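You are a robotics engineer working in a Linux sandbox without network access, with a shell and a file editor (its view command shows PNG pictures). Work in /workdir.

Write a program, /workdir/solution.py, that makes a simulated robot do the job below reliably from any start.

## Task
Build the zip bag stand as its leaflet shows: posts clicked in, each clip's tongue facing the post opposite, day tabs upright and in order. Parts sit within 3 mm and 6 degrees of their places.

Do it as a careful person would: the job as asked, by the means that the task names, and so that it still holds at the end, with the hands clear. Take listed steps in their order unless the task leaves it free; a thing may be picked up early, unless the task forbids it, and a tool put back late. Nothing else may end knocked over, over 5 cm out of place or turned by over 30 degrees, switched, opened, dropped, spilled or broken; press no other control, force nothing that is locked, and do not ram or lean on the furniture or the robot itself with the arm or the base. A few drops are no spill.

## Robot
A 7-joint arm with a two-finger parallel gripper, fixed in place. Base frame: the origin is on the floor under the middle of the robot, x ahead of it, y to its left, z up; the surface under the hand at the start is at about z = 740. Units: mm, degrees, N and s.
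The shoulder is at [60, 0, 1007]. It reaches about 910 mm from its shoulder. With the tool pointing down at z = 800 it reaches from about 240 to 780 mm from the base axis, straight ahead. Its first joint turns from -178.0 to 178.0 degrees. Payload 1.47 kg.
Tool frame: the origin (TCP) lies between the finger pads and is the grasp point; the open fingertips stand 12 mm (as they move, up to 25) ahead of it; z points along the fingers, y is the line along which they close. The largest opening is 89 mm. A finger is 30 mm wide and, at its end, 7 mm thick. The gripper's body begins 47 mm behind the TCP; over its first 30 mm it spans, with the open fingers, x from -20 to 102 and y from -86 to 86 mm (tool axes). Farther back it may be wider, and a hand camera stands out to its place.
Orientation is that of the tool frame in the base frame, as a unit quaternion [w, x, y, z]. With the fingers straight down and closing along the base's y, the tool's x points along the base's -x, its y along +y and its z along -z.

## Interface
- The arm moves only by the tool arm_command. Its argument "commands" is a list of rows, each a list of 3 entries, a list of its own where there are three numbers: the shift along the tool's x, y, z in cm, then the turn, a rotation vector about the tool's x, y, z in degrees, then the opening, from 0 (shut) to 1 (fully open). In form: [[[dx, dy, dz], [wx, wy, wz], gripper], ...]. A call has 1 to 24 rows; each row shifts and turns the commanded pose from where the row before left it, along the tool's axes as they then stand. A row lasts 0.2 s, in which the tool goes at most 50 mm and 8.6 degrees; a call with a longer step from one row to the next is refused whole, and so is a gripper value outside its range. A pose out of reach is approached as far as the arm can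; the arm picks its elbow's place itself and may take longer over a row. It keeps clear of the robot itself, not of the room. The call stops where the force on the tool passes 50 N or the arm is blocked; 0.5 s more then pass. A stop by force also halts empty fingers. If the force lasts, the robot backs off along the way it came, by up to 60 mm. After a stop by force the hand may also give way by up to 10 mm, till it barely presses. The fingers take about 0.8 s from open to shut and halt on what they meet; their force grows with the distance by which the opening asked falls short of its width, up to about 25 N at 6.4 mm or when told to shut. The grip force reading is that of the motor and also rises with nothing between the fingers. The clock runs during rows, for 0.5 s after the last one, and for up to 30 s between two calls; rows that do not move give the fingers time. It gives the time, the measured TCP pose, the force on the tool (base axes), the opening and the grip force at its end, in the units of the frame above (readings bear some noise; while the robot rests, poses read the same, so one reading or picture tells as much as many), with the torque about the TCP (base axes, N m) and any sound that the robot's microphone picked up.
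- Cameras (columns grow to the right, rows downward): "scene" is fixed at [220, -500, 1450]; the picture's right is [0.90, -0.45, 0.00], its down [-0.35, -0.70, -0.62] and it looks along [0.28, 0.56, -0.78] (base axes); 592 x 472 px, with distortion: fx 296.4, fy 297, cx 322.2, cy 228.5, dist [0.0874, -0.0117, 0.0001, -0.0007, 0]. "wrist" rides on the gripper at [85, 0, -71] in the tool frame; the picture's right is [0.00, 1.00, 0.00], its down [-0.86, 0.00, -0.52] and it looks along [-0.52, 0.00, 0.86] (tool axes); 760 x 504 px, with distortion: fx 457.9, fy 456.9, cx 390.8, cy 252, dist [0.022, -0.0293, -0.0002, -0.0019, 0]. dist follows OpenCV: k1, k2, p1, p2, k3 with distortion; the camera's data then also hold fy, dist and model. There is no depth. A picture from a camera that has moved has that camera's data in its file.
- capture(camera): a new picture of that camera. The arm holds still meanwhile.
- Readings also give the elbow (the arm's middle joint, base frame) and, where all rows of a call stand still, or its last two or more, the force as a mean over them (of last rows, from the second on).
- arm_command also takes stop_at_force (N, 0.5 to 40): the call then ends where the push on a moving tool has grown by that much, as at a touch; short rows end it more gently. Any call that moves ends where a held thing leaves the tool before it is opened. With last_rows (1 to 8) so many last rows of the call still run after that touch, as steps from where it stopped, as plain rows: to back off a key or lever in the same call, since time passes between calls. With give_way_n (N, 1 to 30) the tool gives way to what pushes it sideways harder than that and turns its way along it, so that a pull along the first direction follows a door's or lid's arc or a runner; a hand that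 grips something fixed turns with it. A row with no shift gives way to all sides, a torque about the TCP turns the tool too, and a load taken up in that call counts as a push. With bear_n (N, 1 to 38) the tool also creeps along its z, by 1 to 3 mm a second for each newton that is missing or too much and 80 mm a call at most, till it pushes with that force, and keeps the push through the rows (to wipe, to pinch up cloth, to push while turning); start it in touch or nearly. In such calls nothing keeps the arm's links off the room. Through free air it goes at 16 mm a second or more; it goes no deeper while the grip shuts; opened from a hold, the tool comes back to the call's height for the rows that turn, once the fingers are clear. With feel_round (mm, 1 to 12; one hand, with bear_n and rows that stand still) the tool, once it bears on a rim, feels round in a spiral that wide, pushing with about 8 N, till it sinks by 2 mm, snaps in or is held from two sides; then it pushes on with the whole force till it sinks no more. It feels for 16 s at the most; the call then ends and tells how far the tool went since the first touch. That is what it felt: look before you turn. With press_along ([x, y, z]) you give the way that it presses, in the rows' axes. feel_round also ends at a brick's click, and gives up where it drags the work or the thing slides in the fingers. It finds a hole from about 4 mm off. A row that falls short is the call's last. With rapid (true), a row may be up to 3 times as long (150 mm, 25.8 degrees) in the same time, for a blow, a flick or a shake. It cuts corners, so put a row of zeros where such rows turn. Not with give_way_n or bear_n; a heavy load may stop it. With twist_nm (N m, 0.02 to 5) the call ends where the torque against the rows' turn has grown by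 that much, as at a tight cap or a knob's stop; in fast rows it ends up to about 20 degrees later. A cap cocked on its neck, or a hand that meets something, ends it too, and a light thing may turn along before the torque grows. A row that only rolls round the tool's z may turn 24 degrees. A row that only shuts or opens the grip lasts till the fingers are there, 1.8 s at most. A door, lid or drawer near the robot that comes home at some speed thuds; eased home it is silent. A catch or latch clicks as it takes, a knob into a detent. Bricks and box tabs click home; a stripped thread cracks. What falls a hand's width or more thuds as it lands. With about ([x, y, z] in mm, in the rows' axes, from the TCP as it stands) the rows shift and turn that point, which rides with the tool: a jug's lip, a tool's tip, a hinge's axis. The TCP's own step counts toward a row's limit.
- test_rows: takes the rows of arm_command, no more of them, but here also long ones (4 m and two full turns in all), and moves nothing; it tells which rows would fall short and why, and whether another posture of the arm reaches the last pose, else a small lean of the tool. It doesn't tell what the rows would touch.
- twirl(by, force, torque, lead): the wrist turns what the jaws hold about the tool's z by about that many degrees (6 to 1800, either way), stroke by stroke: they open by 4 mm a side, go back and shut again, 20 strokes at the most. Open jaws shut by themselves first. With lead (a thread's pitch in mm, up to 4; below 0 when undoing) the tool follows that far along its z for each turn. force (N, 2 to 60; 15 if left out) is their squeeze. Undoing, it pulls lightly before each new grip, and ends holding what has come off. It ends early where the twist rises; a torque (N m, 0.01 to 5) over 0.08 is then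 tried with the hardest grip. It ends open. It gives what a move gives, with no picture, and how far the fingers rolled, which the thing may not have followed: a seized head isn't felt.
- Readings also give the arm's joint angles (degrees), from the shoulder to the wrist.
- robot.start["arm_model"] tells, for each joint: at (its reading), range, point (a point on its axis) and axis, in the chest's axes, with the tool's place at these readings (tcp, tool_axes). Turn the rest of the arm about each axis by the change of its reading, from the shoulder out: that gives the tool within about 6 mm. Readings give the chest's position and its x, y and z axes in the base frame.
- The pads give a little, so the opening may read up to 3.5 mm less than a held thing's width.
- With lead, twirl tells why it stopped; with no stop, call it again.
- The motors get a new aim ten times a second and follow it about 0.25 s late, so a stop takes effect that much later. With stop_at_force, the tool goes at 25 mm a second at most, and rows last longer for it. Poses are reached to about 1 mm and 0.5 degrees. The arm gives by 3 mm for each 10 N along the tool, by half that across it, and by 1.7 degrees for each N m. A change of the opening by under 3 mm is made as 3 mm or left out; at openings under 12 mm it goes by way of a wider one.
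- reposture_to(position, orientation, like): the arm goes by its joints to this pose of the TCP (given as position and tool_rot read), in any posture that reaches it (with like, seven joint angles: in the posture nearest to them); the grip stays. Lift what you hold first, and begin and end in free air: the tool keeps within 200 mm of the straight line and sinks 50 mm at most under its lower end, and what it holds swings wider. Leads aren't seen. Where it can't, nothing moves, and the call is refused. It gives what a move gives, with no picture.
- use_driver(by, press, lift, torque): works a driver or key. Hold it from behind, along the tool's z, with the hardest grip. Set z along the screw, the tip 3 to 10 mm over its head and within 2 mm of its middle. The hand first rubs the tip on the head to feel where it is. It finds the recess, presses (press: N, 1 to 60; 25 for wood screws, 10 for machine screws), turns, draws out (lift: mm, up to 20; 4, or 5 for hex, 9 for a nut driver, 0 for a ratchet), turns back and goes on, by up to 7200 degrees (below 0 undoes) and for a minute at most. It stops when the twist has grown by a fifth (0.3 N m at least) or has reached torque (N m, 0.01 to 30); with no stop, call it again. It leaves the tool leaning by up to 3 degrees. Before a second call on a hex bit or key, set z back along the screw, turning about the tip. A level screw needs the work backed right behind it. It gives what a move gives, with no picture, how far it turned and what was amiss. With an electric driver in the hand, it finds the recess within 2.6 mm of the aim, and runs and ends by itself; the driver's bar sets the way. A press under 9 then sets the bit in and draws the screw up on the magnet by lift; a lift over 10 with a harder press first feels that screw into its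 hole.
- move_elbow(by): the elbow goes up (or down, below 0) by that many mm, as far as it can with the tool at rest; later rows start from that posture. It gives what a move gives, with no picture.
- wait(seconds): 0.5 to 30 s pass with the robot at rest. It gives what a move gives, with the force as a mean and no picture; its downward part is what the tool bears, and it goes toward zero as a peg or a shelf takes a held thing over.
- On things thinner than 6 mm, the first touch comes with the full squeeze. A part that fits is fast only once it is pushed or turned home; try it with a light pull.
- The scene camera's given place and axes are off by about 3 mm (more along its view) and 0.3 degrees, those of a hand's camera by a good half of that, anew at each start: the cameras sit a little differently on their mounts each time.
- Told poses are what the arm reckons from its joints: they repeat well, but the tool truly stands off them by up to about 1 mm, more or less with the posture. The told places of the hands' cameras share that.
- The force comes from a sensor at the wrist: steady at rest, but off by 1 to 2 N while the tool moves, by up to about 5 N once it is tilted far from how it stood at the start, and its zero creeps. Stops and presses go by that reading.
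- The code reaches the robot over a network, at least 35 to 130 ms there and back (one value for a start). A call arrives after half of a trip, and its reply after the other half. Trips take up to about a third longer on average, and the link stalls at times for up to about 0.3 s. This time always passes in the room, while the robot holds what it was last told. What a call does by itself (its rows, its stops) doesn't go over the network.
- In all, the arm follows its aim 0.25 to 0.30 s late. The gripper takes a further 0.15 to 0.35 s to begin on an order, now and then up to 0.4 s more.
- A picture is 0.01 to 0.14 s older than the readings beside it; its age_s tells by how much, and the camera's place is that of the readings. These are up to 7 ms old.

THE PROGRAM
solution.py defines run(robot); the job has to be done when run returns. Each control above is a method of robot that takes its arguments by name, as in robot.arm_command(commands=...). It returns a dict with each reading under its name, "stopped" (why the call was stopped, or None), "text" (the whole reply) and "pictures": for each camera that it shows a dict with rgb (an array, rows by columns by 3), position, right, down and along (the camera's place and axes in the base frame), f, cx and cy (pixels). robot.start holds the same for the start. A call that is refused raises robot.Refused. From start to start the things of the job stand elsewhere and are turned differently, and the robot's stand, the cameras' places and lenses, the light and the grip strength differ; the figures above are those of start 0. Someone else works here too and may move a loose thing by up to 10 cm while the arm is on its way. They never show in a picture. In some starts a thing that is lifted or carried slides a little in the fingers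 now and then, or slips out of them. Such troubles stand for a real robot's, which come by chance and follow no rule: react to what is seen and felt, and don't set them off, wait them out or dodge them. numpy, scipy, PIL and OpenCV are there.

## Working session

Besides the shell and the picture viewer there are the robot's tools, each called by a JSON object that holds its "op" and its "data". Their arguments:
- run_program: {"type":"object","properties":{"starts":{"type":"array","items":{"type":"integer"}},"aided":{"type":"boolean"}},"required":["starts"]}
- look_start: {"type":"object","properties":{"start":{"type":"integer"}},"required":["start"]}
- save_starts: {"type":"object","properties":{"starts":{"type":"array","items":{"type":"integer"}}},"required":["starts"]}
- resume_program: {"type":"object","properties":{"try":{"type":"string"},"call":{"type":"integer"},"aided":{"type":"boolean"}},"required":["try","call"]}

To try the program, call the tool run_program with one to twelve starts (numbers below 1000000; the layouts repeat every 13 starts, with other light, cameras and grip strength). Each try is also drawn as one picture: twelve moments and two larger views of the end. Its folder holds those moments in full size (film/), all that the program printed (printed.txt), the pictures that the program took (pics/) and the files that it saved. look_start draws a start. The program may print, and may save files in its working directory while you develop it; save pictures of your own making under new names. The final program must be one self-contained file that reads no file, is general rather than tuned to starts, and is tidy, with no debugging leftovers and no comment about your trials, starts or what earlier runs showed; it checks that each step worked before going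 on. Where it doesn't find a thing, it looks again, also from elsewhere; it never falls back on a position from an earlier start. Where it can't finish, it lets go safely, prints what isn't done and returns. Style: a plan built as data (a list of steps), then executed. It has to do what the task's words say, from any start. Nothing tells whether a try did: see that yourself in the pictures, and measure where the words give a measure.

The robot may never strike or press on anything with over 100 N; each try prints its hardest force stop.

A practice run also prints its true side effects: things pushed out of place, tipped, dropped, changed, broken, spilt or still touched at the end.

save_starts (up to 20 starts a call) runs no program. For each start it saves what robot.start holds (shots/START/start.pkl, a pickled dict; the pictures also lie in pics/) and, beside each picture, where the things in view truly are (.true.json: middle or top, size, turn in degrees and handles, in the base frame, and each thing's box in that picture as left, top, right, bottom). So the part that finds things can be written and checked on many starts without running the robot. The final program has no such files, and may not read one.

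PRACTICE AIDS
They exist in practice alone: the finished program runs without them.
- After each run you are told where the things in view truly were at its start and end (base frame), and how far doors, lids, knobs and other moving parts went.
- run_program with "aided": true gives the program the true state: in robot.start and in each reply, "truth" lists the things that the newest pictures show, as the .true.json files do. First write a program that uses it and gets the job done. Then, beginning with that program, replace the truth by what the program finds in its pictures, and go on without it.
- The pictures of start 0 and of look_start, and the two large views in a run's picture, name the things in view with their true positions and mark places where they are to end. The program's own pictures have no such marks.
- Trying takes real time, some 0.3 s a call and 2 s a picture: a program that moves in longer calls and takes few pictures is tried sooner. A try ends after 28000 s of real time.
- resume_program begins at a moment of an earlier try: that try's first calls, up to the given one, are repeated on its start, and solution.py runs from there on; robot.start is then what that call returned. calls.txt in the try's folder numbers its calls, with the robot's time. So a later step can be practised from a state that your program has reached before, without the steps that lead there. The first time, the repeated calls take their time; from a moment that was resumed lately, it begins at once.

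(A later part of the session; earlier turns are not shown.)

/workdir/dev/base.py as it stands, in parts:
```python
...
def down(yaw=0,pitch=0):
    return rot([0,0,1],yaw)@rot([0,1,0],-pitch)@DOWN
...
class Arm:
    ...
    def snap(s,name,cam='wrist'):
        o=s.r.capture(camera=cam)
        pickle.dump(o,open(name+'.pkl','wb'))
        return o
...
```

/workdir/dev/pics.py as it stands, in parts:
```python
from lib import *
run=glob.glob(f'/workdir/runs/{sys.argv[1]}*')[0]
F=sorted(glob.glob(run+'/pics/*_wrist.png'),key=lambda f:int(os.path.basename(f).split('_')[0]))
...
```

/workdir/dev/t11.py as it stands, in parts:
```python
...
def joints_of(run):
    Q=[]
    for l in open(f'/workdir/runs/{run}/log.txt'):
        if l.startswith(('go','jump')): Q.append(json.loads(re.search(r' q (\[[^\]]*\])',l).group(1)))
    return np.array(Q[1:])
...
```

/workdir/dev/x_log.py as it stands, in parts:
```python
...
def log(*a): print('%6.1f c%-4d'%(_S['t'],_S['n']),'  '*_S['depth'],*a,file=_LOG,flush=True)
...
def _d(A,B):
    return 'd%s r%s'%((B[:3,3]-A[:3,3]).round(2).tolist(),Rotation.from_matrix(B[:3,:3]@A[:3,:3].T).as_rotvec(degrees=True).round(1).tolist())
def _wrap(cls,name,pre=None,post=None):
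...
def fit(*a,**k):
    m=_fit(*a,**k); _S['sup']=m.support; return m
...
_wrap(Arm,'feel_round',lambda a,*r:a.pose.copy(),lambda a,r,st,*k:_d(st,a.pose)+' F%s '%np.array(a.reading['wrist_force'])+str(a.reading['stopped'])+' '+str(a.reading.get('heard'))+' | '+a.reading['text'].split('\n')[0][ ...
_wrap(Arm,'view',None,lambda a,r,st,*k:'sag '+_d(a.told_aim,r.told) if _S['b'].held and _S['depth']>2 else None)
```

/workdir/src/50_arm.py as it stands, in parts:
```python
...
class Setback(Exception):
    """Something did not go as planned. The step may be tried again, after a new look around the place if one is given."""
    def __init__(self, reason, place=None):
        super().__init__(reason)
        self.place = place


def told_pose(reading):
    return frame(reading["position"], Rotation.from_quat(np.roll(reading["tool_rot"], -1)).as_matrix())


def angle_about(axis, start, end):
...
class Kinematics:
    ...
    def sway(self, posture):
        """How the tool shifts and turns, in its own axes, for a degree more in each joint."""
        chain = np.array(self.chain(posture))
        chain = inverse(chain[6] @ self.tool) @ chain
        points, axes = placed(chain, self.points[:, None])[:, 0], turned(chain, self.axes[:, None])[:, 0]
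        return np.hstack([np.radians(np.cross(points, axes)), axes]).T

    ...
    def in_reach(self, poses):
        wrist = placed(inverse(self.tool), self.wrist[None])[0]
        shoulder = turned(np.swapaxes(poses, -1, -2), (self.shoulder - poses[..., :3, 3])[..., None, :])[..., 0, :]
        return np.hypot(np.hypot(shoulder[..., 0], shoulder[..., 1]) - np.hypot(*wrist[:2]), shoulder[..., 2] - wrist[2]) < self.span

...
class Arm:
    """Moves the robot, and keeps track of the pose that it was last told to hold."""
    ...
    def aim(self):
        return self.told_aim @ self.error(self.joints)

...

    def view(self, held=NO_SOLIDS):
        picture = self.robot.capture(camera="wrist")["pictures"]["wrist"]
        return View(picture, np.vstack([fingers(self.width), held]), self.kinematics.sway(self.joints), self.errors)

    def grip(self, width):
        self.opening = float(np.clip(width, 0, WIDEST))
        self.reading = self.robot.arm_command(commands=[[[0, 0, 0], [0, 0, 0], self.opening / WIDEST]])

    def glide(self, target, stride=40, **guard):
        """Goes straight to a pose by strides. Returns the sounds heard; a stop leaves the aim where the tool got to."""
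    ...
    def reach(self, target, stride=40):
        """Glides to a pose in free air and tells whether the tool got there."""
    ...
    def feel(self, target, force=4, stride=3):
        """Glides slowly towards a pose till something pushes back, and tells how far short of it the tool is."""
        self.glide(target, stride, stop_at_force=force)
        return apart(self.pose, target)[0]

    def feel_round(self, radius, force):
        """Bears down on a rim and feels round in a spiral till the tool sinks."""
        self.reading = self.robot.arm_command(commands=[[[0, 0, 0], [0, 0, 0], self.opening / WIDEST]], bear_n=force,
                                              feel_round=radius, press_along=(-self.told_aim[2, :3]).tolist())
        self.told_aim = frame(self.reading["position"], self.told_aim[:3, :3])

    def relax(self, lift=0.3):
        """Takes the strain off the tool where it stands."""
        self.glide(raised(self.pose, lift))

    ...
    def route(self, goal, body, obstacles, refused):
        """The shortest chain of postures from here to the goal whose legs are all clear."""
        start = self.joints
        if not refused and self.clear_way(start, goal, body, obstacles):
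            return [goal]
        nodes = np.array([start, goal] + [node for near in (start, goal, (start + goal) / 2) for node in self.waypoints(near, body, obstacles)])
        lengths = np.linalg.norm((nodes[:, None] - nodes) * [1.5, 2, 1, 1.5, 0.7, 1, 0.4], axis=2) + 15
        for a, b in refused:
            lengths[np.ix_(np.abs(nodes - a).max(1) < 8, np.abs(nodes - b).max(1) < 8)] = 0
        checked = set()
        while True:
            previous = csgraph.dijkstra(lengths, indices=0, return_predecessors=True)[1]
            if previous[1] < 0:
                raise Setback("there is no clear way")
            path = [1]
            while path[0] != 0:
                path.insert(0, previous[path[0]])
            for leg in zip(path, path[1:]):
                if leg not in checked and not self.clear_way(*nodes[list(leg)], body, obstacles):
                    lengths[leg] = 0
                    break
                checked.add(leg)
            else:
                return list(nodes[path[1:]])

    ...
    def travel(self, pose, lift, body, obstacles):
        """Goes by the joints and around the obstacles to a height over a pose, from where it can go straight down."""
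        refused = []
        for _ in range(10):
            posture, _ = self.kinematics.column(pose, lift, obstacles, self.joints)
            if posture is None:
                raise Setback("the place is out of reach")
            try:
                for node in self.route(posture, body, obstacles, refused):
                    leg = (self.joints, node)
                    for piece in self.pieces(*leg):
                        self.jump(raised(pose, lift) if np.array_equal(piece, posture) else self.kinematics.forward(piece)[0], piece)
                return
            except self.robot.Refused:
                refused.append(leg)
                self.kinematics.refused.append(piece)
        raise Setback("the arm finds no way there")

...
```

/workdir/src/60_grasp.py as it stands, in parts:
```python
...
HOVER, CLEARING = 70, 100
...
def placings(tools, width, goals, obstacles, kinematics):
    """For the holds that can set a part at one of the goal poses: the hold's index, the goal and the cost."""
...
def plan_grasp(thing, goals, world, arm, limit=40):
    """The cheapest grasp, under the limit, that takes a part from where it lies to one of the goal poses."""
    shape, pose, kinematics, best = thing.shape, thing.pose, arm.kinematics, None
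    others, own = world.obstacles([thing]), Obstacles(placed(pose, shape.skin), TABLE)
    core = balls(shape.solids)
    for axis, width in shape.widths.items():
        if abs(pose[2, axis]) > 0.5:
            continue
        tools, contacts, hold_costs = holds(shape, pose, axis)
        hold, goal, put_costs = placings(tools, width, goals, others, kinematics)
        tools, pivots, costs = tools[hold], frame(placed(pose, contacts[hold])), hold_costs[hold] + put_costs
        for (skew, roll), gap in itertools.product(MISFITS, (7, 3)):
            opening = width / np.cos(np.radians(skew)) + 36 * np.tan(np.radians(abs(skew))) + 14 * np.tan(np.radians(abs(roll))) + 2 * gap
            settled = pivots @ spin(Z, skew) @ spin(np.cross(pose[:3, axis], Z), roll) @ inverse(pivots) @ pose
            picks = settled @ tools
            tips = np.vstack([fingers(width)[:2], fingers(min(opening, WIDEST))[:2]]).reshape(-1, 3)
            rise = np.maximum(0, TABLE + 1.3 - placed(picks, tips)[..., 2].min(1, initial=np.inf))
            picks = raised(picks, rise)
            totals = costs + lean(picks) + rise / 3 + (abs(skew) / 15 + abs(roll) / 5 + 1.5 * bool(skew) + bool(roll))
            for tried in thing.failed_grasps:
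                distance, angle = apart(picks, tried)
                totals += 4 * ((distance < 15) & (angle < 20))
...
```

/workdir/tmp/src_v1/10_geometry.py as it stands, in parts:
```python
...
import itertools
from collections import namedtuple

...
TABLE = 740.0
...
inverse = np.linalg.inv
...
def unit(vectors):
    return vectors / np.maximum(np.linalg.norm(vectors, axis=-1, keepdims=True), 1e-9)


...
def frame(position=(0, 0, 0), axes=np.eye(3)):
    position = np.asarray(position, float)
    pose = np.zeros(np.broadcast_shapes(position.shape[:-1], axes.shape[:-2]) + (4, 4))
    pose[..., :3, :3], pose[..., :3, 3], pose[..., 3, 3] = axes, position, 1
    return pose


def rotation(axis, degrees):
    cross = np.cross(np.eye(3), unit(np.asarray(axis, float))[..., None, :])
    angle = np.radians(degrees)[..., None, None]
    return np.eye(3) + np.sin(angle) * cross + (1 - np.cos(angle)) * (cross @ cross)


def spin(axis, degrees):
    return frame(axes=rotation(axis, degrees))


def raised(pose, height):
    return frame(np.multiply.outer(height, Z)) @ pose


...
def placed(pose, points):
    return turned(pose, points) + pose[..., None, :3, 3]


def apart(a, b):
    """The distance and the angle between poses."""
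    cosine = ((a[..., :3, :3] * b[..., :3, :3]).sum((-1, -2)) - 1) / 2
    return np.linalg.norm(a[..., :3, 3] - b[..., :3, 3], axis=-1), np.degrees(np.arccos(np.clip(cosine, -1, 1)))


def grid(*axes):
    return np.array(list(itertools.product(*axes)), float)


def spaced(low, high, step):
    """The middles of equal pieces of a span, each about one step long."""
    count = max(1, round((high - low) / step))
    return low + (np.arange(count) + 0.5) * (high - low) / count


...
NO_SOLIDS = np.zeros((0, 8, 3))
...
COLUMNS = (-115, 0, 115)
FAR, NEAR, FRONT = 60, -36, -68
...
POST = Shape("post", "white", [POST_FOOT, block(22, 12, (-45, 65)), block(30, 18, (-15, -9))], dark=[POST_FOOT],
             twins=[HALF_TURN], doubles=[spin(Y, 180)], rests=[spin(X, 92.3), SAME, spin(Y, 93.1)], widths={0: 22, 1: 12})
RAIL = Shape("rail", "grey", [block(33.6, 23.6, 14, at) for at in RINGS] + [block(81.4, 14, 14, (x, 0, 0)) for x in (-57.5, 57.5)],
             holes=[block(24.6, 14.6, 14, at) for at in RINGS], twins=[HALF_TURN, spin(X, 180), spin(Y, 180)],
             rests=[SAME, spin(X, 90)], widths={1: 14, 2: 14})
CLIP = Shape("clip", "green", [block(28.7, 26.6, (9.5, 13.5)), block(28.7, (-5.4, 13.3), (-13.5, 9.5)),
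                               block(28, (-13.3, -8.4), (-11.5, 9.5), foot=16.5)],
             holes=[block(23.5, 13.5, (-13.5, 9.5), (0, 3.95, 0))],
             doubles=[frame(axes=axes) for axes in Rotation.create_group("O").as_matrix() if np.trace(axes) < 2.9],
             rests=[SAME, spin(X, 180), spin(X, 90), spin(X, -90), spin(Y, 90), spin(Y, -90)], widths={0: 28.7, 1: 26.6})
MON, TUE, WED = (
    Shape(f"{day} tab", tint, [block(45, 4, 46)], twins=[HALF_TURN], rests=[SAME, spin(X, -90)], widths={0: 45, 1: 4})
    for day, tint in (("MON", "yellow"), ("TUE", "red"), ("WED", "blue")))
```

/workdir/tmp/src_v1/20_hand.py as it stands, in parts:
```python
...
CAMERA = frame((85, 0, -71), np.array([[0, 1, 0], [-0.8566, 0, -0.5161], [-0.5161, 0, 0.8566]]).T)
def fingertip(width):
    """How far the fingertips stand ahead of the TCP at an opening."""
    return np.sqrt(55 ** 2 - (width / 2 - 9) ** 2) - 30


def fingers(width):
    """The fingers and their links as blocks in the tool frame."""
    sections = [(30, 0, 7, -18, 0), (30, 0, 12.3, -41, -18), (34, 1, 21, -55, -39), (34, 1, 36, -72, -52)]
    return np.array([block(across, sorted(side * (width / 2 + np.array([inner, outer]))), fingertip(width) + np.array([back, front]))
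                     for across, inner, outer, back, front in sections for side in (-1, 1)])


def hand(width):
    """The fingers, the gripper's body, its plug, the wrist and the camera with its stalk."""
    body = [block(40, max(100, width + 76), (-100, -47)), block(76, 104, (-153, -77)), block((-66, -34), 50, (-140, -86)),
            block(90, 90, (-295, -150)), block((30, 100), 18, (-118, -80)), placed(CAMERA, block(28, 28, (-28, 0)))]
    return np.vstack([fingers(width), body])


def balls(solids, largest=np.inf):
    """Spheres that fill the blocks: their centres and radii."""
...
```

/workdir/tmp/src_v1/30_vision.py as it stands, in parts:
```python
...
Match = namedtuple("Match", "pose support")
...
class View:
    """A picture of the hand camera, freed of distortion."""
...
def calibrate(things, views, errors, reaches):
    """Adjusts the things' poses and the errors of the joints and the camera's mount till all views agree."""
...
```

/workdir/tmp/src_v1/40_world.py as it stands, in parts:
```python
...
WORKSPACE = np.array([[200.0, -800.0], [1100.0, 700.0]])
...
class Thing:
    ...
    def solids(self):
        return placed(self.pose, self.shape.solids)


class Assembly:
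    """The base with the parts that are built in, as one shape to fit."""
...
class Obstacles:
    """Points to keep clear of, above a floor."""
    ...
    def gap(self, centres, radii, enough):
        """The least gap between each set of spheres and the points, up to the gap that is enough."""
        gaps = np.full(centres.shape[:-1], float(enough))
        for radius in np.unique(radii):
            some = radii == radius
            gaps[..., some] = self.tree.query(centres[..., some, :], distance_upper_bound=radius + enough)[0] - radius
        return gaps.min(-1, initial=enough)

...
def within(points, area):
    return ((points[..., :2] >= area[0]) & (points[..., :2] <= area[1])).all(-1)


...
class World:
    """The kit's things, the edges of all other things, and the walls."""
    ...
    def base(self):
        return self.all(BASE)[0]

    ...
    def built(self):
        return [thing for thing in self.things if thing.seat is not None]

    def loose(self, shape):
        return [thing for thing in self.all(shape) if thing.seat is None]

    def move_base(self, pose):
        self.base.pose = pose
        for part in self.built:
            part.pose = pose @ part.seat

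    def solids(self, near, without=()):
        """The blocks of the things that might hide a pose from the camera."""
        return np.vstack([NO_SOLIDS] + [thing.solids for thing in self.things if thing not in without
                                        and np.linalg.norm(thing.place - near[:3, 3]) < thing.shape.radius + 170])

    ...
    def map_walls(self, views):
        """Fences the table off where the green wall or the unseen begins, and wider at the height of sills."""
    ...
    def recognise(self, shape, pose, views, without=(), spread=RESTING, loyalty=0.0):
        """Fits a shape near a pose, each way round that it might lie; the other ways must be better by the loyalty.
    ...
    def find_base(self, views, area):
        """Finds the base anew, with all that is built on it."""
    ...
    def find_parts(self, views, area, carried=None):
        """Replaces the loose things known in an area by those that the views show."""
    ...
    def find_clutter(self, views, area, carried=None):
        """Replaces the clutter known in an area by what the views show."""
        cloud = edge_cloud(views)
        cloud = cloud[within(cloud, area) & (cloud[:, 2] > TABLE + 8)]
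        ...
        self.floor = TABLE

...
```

View /workdir/tmp/a.png

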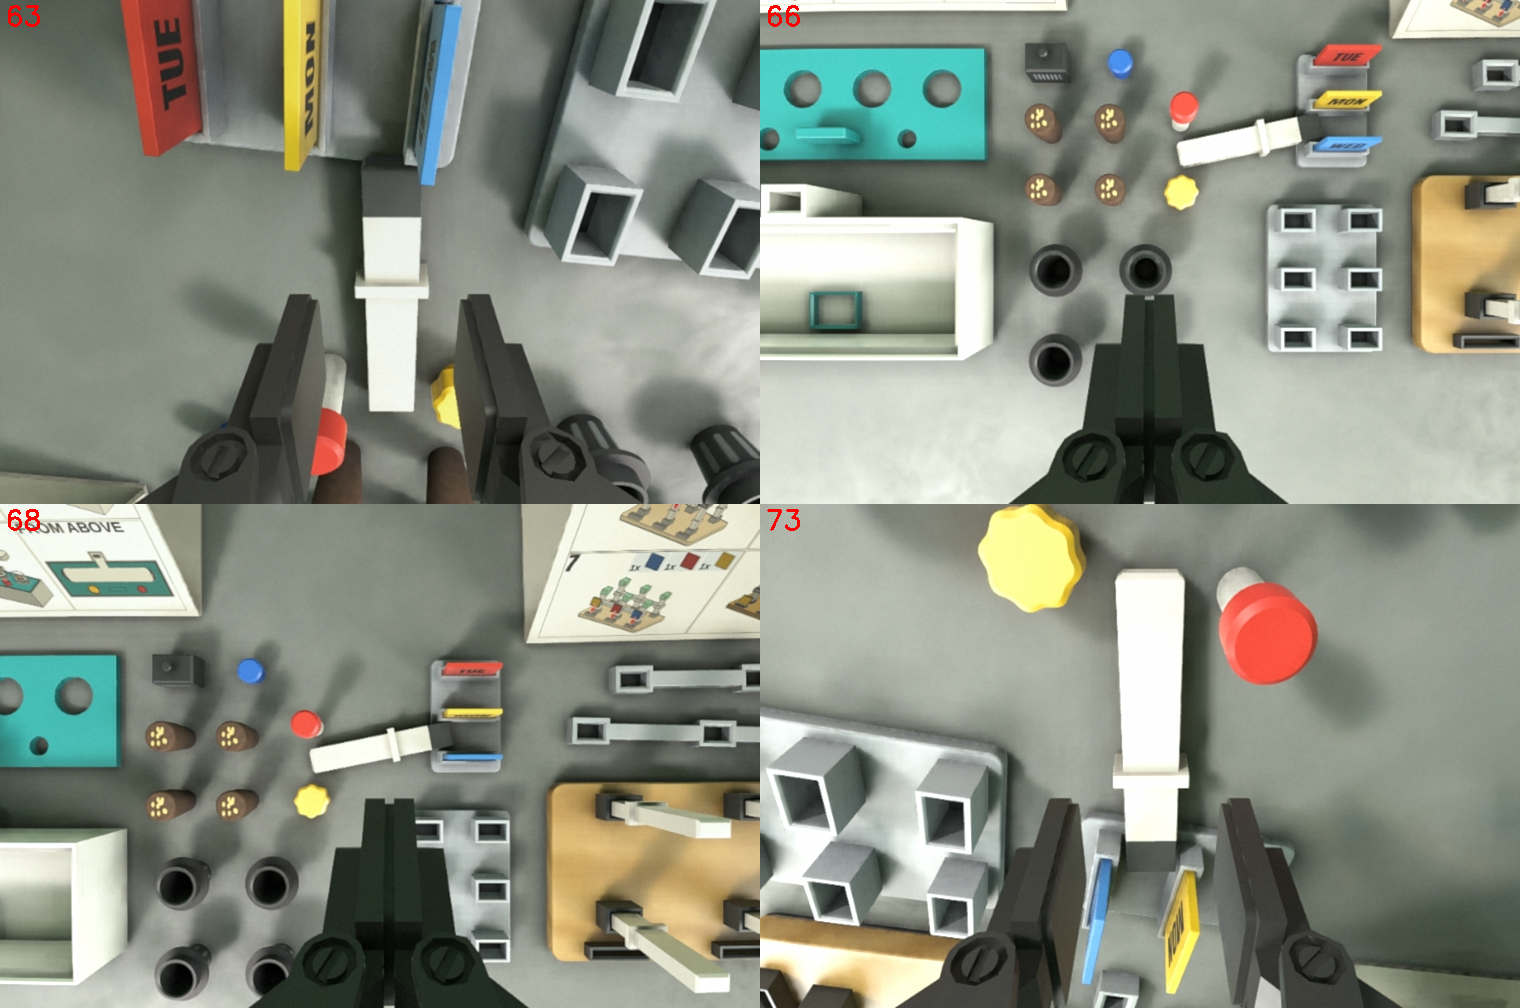

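```bash
cd /workdir
python3 - <<'EOF'
def sub(f,a,b):
    s=open(f).read(); assert s.count(a)>=1,(f,a); open(f,'w').write(s.replace(a,b))
g='/workdir/src/60_grasp.py'; a='/workdir/src/50_arm.py'
sub(a,'''        self.place = place

''','''        self.place = place


class NoWay(Setback):
    """The arm cannot get to a pose."""

''')
sub(a,'raise Setback("there is no clear way")','raise NoWay("there is no clear way")')
sub(a,'raise Setback("the place is out of reach")','raise NoWay("the place is out of reach")')
sub(a,'raise Setback("the arm finds no way there")','raise NoWay("the arm finds no way there")')
sub(a,'''    def view(self, held=NO_SOLIDS):
        picture = self.robot.capture(camera="wrist")["pictures"]["wrist"]
        return View(picture, np.vstack([fingers(self.width), held]), self.kinematics.sway(self.joints), self.errors)
''','''    def view(self, held=NO_SOLIDS):
        """Takes a picture. Later moves count from the camera's told place, which takes the arm's sag out of them."""
        picture = self.robot.capture(camera="wrist")["pictures"]["wrist"]
        view = View(picture, np.vstack([fingers(self.width), held]), self.kinematics.sway(self.joints), self.errors)
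        self.told_aim = view.told
        return view
''')
sub(g,'''hold_costs[hold] + put_costs
''','''hold_costs[hold] + put_costs
        if shape in TABS and pose[2, 2] > 0.9:
            costs += 3 * (goal[:, :3, 1] @ pose[:3, 1] < 0)
''')
sub('/workdir/src/10_geometry.py','MON, TUE, WED = (\n','TABS = MON, TUE, WED = [\n')
sub('/workdir/src/10_geometry.py','("WED", "blue")))','("WED", "blue"))]')
EOF
cat > src/70_build.py <<'EOF'


# ---------------------------------------------------------------- the job

Step = namedtuple("Step", "what shape seat entry push")
SIDES, ROWS = dict(zip(COLUMNS, ("left", "middle", "right"))), {FAR: "back", NEAR: "front"}

# The leaflet's steps in order: the part's seat in the base's frame, how far it slides in, and the push that ends it.
PLAN = (
    [Step(f"{ROWS[y]} {SIDES[x]} post", POST, frame((x, y, 83)), 20, 24) for y in ROWS for x in SIDES]
    + [Step(f"{ROWS[y]} rail", RAIL, frame((0, y, 81)), 74, 8) for y in ROWS]
    + [Step(f"{ROWS[y]} {SIDES[x]} clip", CLIP, frame((x, y, 139.6)) @ facing @ frame(-3.95 * Y), 22, 12)
       for y, facing in ((FAR, SAME), (NEAR, HALF_TURN)) for x in SIDES]
    + [Step(tab.name, tab, frame((x, FRONT, 41)), 12, 6) for tab, x in zip(TABS, COLUMNS)])

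NEARLY = np.array([3, 3, 0.3, 0.2, 0.2, 3])
STANDING = np.array([3, 3, 0.5, 0.05, 0.05, 1])
IN_HAND = np.array([8, 0.7, 8, 0.5, 8, 0.5])
SEATED = np.array([2, 2, 2, 2, 2, 2])


class Builder:
    """Looks, picks and seats. While a part is held, grip is its pose in the tool frame."""

    EYE_HEIGHT = 1170

    def __init__(self, robot):
        self.arm, self.world = Arm(robot), World()
        self.held, self.grip, self.held_width, self.misses = None, SAME, 0.0, 0
        self.done, self.doubts = {}, []
        self.chance = np.random.default_rng(0)

    @property
    def load(self):
        """The blocks of the held part in the tool frame."""
        return placed(self.grip, self.held.shape.solids) if self.held else NO_SOLIDS

    @property
    def body(self):
        return balls(np.vstack([hand(self.arm.opening), self.load]))

    # ------------------------------------------------------------ getting about

    def headroom(self, pose, least, body, obstacles):
        """The lowest height over a pose, from the least on, at which the hand has room all round."""
        heights = least + np.arange(0.0, 110, 10)
        tools = raised(pose, heights)
        room = obstacles.room(placed(tools, body[0]), body[1], 18)
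        return heights[np.where(self.arm.kinematics.in_reach(tools), room, -np.inf).argmax()]

    def rise_clear(self, body, obstacles):
        height = self.headroom(self.arm.aim, 0, body, obstacles)
        if height:
            self.arm.feel(raised(self.arm.aim, height), 8, 5)

    def set_opening(self, width):
        """Opens or shuts the empty fingers, after rising till they have room for that."""
        if abs(width - self.arm.opening) > 1:
            sweep = [hand(width)] + [fingers(between) for between in np.linspace(self.arm.opening, width, 5)]
            self.rise_clear(balls(np.vstack(sweep)), self.world.obstacles())
            self.arm.grip(width)

    def go_above(self, pose, lift, obstacles=None):
        """Takes the tool to a height over a pose, in a posture from which it can go straight down."""
        arm, body, obstacles = self.arm, self.body, obstacles or self.world.obstacles([self.held])
        self.rise_clear(body, obstacles)
        self.check_hold()
        height = self.headroom(pose, lift, body, obstacles)
        if height == lift or arm.kinematics.column(pose, height, obstacles, arm.joints)[0] is None:
            arm.travel(pose, lift, body, obstacles)
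        else:
            arm.travel(pose, height, body, obstacles)
            if arm.feel(raised(pose, lift), 5, 5) > 5:
                raise Setback("the way down is not free", pose[:3, 3])

    # ------------------------------------------------------------ looking

    def look(self, eye, target, heading, obstacles):
        """Takes a picture from an eye point, with the picture's top towards a heading; None if the hand cannot get there."""
        along = unit(target - eye)
        right = unit(np.cross(along, rotation(Z, heading)[:, 0]))
        pose = frame(eye, np.array([right, np.cross(along, right), along]).T) @ inverse(CAMERA)
        centres, radii = self.body
        if obstacles.room(placed(pose, centres), radii, 30) < 30:
            return None
        try:
            self.go_above(pose, 0, obstacles)
        except NoWay:
            return None
        return self.arm.view(self.load)

    def look_around(self, target, distance, headings):
        obstacles = self.world.obstacles([self.held])
        views = [self.look(target + distance * rotation(Z, heading) @ [0.5, 0, 0.87], target, heading, obstacles) for heading in headings]
        return [view for view in views if view]

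    def scan(self, area):
        """Pictures from an uneven grid over an area; where the hand cannot be overhead, it looks from further in."""
        views, obstacles = [], self.world.obstacles([self.held])
        if not self.held:
            self.set_opening(0)
        for row, x in enumerate(spaced(*area[:, 0], 115)):
            for y in spaced(*area[:, 1], 120)[::(-1) ** row]:
                spot = np.array([x, y]) + self.chance.uniform(-22, 22, 2)
                for share in (0, 0.15, 0.3, 0.45):
                    eye = np.r_[spot + share * (Arm.HOME - spot), self.EYE_HEIGHT]
                    view = self.look(eye, np.r_[(spot + eye[:2]) / 2, TABLE], 0, obstacles)
                    if view:
                        views.append(view)
                        break
        return views

    def survey(self):
        """Maps the table, corrects the camera's place on the hand by the base's edges, and finds the kit."""
        world, arm = self.world, self.arm
        arm.reach(raised(arm.aim, max(0, 1080 - arm.aim[2, 3])))
        views = self.scan(np.array([[380.0, -340], [800, 380]]))
        world.map_walls(views)
        views += self.scan(np.array([[380.0, -580], [800, -340]])) + self.scan(np.array([[800.0, -340], [900, 380]]))
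        world.map_walls(views)
        if not world.find_base(views, WORKSPACE):
            raise Setback("the base was not found")
        self.make_map(views, self.look_around(world.base.place, 400, (-130, -65, 65, 130)))

    def make_map(self, views, around):
        world, arm = self.world, self.arm
        arm.errors = calibrate([world.base], views + around, arm.errors, (8, 5, 3, 2, 1.5, 1))
        world.find_parts(views, WORKSPACE)
        arm.errors = calibrate(world.things, views + around, arm.errors, (3, 2, 1.5, 1))
        world.find_parts(views, WORKSPACE)
        world.find_clutter(views, WORKSPACE)

    def rescan(self, area):
        """Maps an area anew."""
        world = self.world
        views = self.scan(np.clip(area, [380, -640], [900, 440]))
        if within(world.base.place, area + [[-120], [120]]):
            world.find_base(views, np.clip(area + [[-250], [250]], *WORKSPACE))
        world.find_parts(views, area, self.held)
        world.find_clutter(views, area, self.held)

    def locate_base(self, views):
        """Corrects the base's pose by fresh views."""
        world = self.world
        others = np.vstack([world.solids(world.base.pose, [world.base, self.held] + world.built), placed(self.arm.pose, self.load)])
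        match = fit(Assembly(world.built), world.base.pose, views, others, STANDING, reaches=(4, 3, 2, 1.2, 0.8, 0.6))
        if match.support < 0.55:
            raise Setback("the base is not where it was seen", world.base.place)
        world.move_base(match.pose)

    # ------------------------------------------------------------ choosing a grasp

    def goals(self, step):
        return self.world.base.pose @ step.seat @ step.shape.twins

    def free_spot(self):
        """A place on the table in front of the robot with room around it."""
        spots = grid(range(360, 500, 20), range(-300, 300, 20), [TABLE + 10])
        room = np.minimum(170, self.world.obstacles([self.held]).tree.query(spots)[0])
        return spots[(room - 0.05 * np.linalg.norm(spots[:, :2] - Arm.HOME, axis=1)).argmax()] - 10 * Z

    def layings(self, shape, rest):
        """The poses in which a part may be laid down on a free spot."""
        return (frame(self.free_spot()) @ spin(Z, np.arange(0.0, 360, 90))[:, None] @ rest @ shape.twins[:2]).reshape(-1, 4, 4)

    def plan_relay(self, thing, step, limit):
        """A grasp that lays a part down where, or in such a way that, it is easier to take to its seat."""
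        halfway = None
        for rest in thing.shape.rests:
            grasp = plan_grasp(thing, self.layings(thing.shape, rest), self.world, self.arm, limit)
            if grasp:
                pose, thing.pose = thing.pose, grasp.goal
                onward = plan_grasp(thing, self.goals(step), self.world, self.arm)
                thing.pose = pose
                if onward:
                    return grasp
                if not halfway and rest[2, 2] > pose[2, 2] + 0.5:
                    halfway = grasp
        return halfway

    def choose(self, step):
        """The best grasp of any loose part for a step, and whether it leads straight to the seat."""
        parts, direct, relay = self.world.loose(step.shape), None, None
        for part in sorted(parts, key=lambda part: np.linalg.norm(part.place[:2] - Arm.HOME)):
            direct = plan_grasp(part, self.goals(step), self.world, self.arm, direct.cost - 0.5 if direct else 40) or direct
        for part in parts if not direct or direct.cost > 7 else []:
            relay = self.plan_relay(part, step, relay.cost if relay else direct.cost - 4 if direct else 40) or relay
        if not direct and not relay:
            raise Setback(f"no {step.shape.name} can be taken", WORKSPACE)
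        return relay or direct, not relay

    def placing(self, goals):
        """The index of the goal that is best reached with the part as it is held, or None."""
        obstacles, hold, costs = self.world.obstacles([self.held]), inverse(self.grip), []
        for goal in goals:
            cost = placings(hold[None], self.held_width, goal[None], obstacles, self.arm.kinematics)[2].min(initial=np.inf)
            costs.append(cost + self.arm.kinematics.column(goal @ hold, CLEARING, obstacles, self.arm.joints)[1])
        return int(np.argmin(costs)) if np.isfinite(min(costs)) else None

    # ------------------------------------------------------------ taking up and laying down

    def pick(self, grasp):
        """Takes a part up, after a close look at how it lies."""
        arm, world, thing = self.arm, self.world, grasp.thing
        thing.failed_grasps.append(grasp.pick)
        self.set_opening(grasp.opening)
        self.go_above(grasp.pick, HOVER)
        match = world.recognise(thing.shape, thing.pose, [arm.view()], [thing], NEARLY, loyalty=0.12)
        if match.support < 0.5:
            raise Setback(f"the {thing.shape.name} is not where it was seen", thing.place)
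        (distance, angle), before, thing.pose = apart(match.pose, thing.pose), thing.pose, match.pose
        if distance > 5 or angle > 6:
            raise Setback(f"the {thing.shape.name} lies otherwise than it seemed")
        yaw = Rotation.from_matrix(thing.pose[:3, :3] @ before[:3, :3].T).as_rotvec(degrees=True)[2]
        pick = frame(thing.place) @ spin(Z, yaw) @ frame(-before[:3, 3]) @ grasp.pick
        arm.reach(raised(pick, HOVER))
        if arm.feel(raised(pick, 6)) > 4 or arm.feel(pick, stride=1.2) > 3:
            raise Setback("the fingers met something", thing.place)
        if arm.reading["stopped"]:
            arm.relax(1.2)
        arm.grip(0)
        if abs(arm.width - grasp.width) > 2.5:
            arm.grip(grasp.opening)
            raise Setback(f"the fingers did not close squarely on the {thing.shape.name}", thing.place)
        self.held, self.grip, self.held_width, self.misses = thing, inverse(grasp.hold), arm.width, 0
        thing.failed_grasps.clear()
        self.lift()
        self.measure_grip(arm.view())

    def lift(self):
        """Raises the held part, first drawing it aside if it lies under something."""
        arm, (centres, radii) = self.arm, balls(placed(self.arm.aim, self.load))
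        shifts = np.vstack([np.zeros(3)] + [distance * rotation(Z, np.arange(0.0, 360, 45))[:, 0] for distance in (7, 14)])
        column = centres + shifts[:, None, None] + np.multiply.outer([6, 14, 24, 36, 50], Z)[:, None]
        if Obstacles(self.world.clutter, TABLE).gap(column[0], radii, 1).min() < 1:
            room = self.world.obstacles([self.held]).gap(column, radii, 3).min(1)
            arm.feel(frame(shifts[(room - 0.1 * np.linalg.norm(shifts, axis=1)).argmax()] + 2 * Z) @ arm.aim, 6, 2)
        arm.feel(raised(arm.aim, HOVER), 10, 5)
        self.check_hold()

    def check_hold(self):
        if self.held and self.arm.width < self.held_width - 3.5:
            self.world.things.remove(self.held)
            name, self.held = self.held.shape.name, None
            raise Setback(f"the {name} slipped out", self.arm.pose[:3, 3])

    def measure_grip(self, view):
        """Finds how the held part sits between the fingers, trying further afield if it has slid."""
        shape, pads = self.held.shape, frame((0, 0, 15))
        best = Match(SAME, 0.0)
        for x, z, angle in sorted(grid((0, -7, 7), (0, -7, 7), (0, -12, 12, -25, 25, -45, 45)), key=lambda slide: np.abs(slide).sum()):
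            guess = view.tool @ pads @ frame((x, 0, z)) @ spin(Y, angle) @ inverse(pads) @ self.grip
            match = fit(shape, guess, [view], spread=IN_HAND, axes=view.tool[:3, :3], reaches=(3, 2, 1.2, 0.8, 0.6))
            best = match if match.support > best.support + 0.04 else best
            if best.support > 0.75:
                break
        if best.support < 0.5:
            self.misses += 1
            raise Setback(f"the {shape.name} cannot be made out in the fingers")
        self.grip = inverse(view.tool) @ best.pose

    def release(self):
        """Lets the held part go where it is and rises clear of it. Returns a picture taken on the way."""
        arm, thing = self.arm, self.held
        arm.relax()
        thing.pose, self.held = arm.pose @ self.grip, None
        arm.grip(self.held_width + 10)
        arm.feel(raised(arm.aim, 30), 8, 5)
        view = arm.view()
        arm.feel(raised(arm.aim, CLEARING - 30), 8, 5)
        return view

    def lay_down(self, goal=None):
        """Lays the held part on a free spot, at the given pose or else however suits the grip."""
        arm, thing = self.arm, self.held
        for goals in [] if goal is not None else [self.layings(thing.shape, rest) for rest in thing.shape.rests]:
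            index = self.placing(goals)
            if index is not None:
                goal = goals[index]
                break
        if goal is None:
            put = frame(self.free_spot()) @ spin(X, 180)
            goal = put @ self.grip
            goal = raised(goal, TABLE - np.vstack([placed(goal, thing.shape.corners), placed(put, fingers(0)[0])])[:, 2].min())
        put = goal @ inverse(self.grip)
        self.go_above(put, CLEARING)
        arm.feel(raised(put, 4))
        arm.feel(raised(put, -3), 3, 1)
        self.check_hold()
        match = self.world.recognise(thing.shape, goal, [self.release()], [thing], loyalty=0.12)
        if match.support < 0.5:
            raise Setback(f"the {thing.shape.name} did not stay where it was laid", thing.place)
        thing.pose = match.pose

    # ------------------------------------------------------------ seating

    def line_up(self, step):
        """Brings the held part just over its seat, by pictures that show both. Returns the tool's pose for the seat."""
        arm, twin = self.arm, self.placing(self.goals(step))
        if twin is None:
            self.misses += 2
            raise Setback("the grip does not suit the seat")
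        put = self.goals(step)[twin] @ inverse(self.grip)
        self.go_above(put, CLEARING)
        for _ in range(3):
            arm.feel(raised(put, step.entry + 10), 4, 5)
            self.check_hold()
            view = arm.view()
            self.measure_grip(view)
            self.locate_base([view])
            before, put = put, self.goals(step)[twin] @ inverse(self.grip)
            distance, angle = apart(before, put)
            if distance < 4 and angle < 3:
                arm.feel(raised(put, step.entry + 7))
                return put
            if distance > 12 or angle > 10:
                break
            arm.feel(raised(put, step.entry + 20))
        raise Setback("the part or the base has shifted")

    def slide_in(self, step, put):
        """Slides the held part down into its seat, feeling round for the opening if it lands on the rim."""
        arm = self.arm
        short = arm.feel(raised(put, 2), 5, 2)
        if abs(short + 2 - step.entry) < 5:
            arm.feel_round(2.5, 8)
            arm.relax()
            put = raised(arm.aim, put[2, 3] - arm.aim[2, 3])
            short = arm.feel(raised(put, 2), 5, 2)
        return put if short < 3.5 else None

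    def seat(self, step):
        """Slides the held part into its seat, pushes it home and lets it go."""
        arm, thing, over = self.arm, self.held, self.line_up(step)
        put, heard = self.slide_in(step, over), ""
        self.check_hold()
        if put is not None:
            heard = arm.glide(raised(put, -step.push / 1.5 - 4), 1.5, stop_at_force=step.push)
        if put is None or not arm.reading["stopped"]:
            self.misses += 1
            arm.relax()
            arm.feel(raised(over, step.entry + 15), 12)
            raise Setback("the part did not find its seat", thing.place if self.misses > 1 else None)
        view = self.release()
        thing.seat, self.done[step.what] = step.seat, thing
        self.world.move_base(self.world.base.pose)
        if step.shape is POST and "snap" not in heard:
            self.press(step)
        if not self.is_seated(step, [view]):
            self.inspect([step], thing.place, 300)

    def press(self, step):
        """Presses on a part's top with the shut fingers."""
        arm, thing, obstacles = self.arm, self.done[step.what], self.world.obstacles()
        top = frame(np.r_[thing.place[:2], thing.solids[..., 2].max() + fingertip(0)])
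        tools = top @ spin(Z, np.arange(0.0, 360, 90)) @ spin(X, 180)
        tool = min(tools, key=lambda tool: arm.kinematics.column(tool, 40, obstacles, arm.joints)[1])
        self.set_opening(0)
        self.go_above(tool, 40)
        arm.feel(raised(tool, -2), 4, 2)
        heard = arm.glide(raised(arm.aim, -25), 1.5, stop_at_force=1.4 * step.push)
        arm.relax()
        arm.reach(raised(tool, 50))
        return "snap" in heard

    def is_seated(self, step, views):
        """Whether the views show a step's part at its seat."""
        thing = self.done[step.what]
        match = self.world.recognise(thing.shape, thing.pose, views, [thing], SEATED, loyalty=0.12)
        distance, angle = apart(match.pose, thing.pose)
        return match.support > 0.5 and distance < 2.5 and angle < 5

    def inspect(self, steps, target, distance):
        """Looks at built parts from several sides; those that are not at their seats count as loose again."""
        self.set_opening(0)
        views = self.look_around(target, distance, (-140, -70, 0, 70, 140))
        self.locate_base(views)
        amiss = [step for step in steps if not self.is_seated(step, views)]
        for step in amiss:
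            self.done.pop(step.what).seat = None
        if amiss:
            raise Setback("not in its seat: " + ", ".join(step.what for step in amiss), target)

    # ------------------------------------------------------------ the whole

    def recover(self):
        """Gets the hand out into the open and looks at the places in doubt."""
        arm = self.arm
        self.check_hold()
        arm.relax()
        arm.feel(raised(arm.aim, np.clip(900 - arm.aim[2, 3], 1, 80)), 12, 5)
        if self.held and self.misses > 1:
            self.doubts.append(self.free_spot())
            self.lay_down()
        while self.doubts:
            place = self.doubts[-1]
            self.rescan(place if place is WORKSPACE else place[:2] + [[-165], [165]])
            self.doubts = [other for other in self.doubts if other is WORKSPACE is not place
                           or place is not WORKSPACE and np.linalg.norm((other - place)[:2]) > 60]

    def do(self, step):
        while not self.held:
            grasp, direct = self.choose(step)
            self.pick(grasp)
            if not direct:
                self.lay_down(grasp.goal)
        self.seat(step)

    def build(self):
        """Works through the plan, taking it up again after each setback, till all is checked or too much has gone wrong."""
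        setbacks = Counter()
        while setbacks[len(self.done)] < 12:
            try:
                if self.world.floor > TABLE:
                    self.survey()
                elif setbacks:
                    self.recover()
                for step in PLAN:
                    if step.what not in self.done:
                        self.do(step)
                self.inspect(PLAN, self.world.base.place + 70 * Z, 380)
                return True
            except Setback as setback:
                print(f"After {len(self.done)} parts: {setback}")
                setbacks[len(self.done)] += 3 if setback.place is WORKSPACE else 1
                self.doubts += [] if setback.place is None else [setback.place]
        return False

    def withdraw(self):
        """Lays down what is held and takes the hand up and away."""
        if self.held:
            self.lay_down()
        self.go_above(frame((*Arm.HOME, 1050)) @ spin(X, 180), 0)


def run(robot):
    builder = Builder(robot)
    checked = builder.build()
    try:
        builder.withdraw()
    except Setback as setback:
        print(f"On withdrawing: {setback}")
    missing = [step.what for step in PLAN if step.what not in builder.done]
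    print("The stand is built." if checked else "Not done: " + ", ".join(missing + ["the last check"]))
EOF
sed -i 's/^from collections import namedtuple/from collections import Counter, namedtuple/' src/10_geometry.py
python3 - <<'EOF'
s=open('/workdir/dev/x_log.py').read()
s=s.replace("""_wrap(Arm,'view',None,lambda a,r,st,*k:'sag '+_d(a.told_aim,r.told) if _S['b'].held and _S['depth']>2 else None)""","")
open('/workdir/dev/x_log.py','w').write(s)
EOF
cat > dev/rep.py <<'EOF'
"""Short report of runs: python3 dev/rep.py 013"""
import sys,glob,re
for run in sorted(glob.glob(f'/workdir/runs/{sys.argv[1]}*'),key=lambda r:int(r.split('start')[1])):
    L=open(run+'/log.txt').read().split('\n'); step=''; out=[]; n=lambda k:sum(k in l for l in L)
    for l in L:
        m=re.search('======== (.*) cpu',l)
        if m: step=m.group(1)
        big=False
        m=re.search(r'measure_grip -> .* d\[(.*)\] r\[(.*)\]',l)
        if m: big=max(abs(float(x)) for x in m.group(1).split(','))>3.5 or abs(float(m.group(2).split(',')[1]))>6
        if big or any(k in l for k in ('SETBACK','left the tool','Traceback','Error','FAILED',' press ','False sup','INJECT','blocked','passed')) or ('rescan ->' in l and '{}' not in l) or ('survey ->' in l and '-> {}' not in l):
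            out.append('   '+step+': '+re.sub(' +',' ',l.strip())[:150].split(' ',1)[1])
    print(run.split('/')[-1],[re.sub(' +',' ',l) for l in L if 'END' in l],'relays',n('RELAY'),'feel_round',n('feel_round ->'),'refused',n('refused'),'snaps',n('snap'))
    print('\n'.join(out[:int(sys.argv[2]) if len(sys.argv)>2 else 14]+['   ... %d in all'%len(out)]*(len(out)>14)))
EOF
cat > dev/show.sh <<'EOF'
#!/bin/bash
# show.sh RUNDIRPREFIX from to  (call numbers)
awk -v a=$2 -v b=$3 '{n=substr($2,2)+0} n>=a && n<=b' /workdir/runs/$1/log.txt | sed -e 's/stopped in row//; s/the force on the tool changed.*by*//; s/.stop_at_force.: //; s/  */ /g' | cut -c1-${4:-140} | awk '{$1="";print}'
EOF
chmod +x dev/show.sh; python3 dev/build.py dev/x_log.py
```

```text
1699 lines
```

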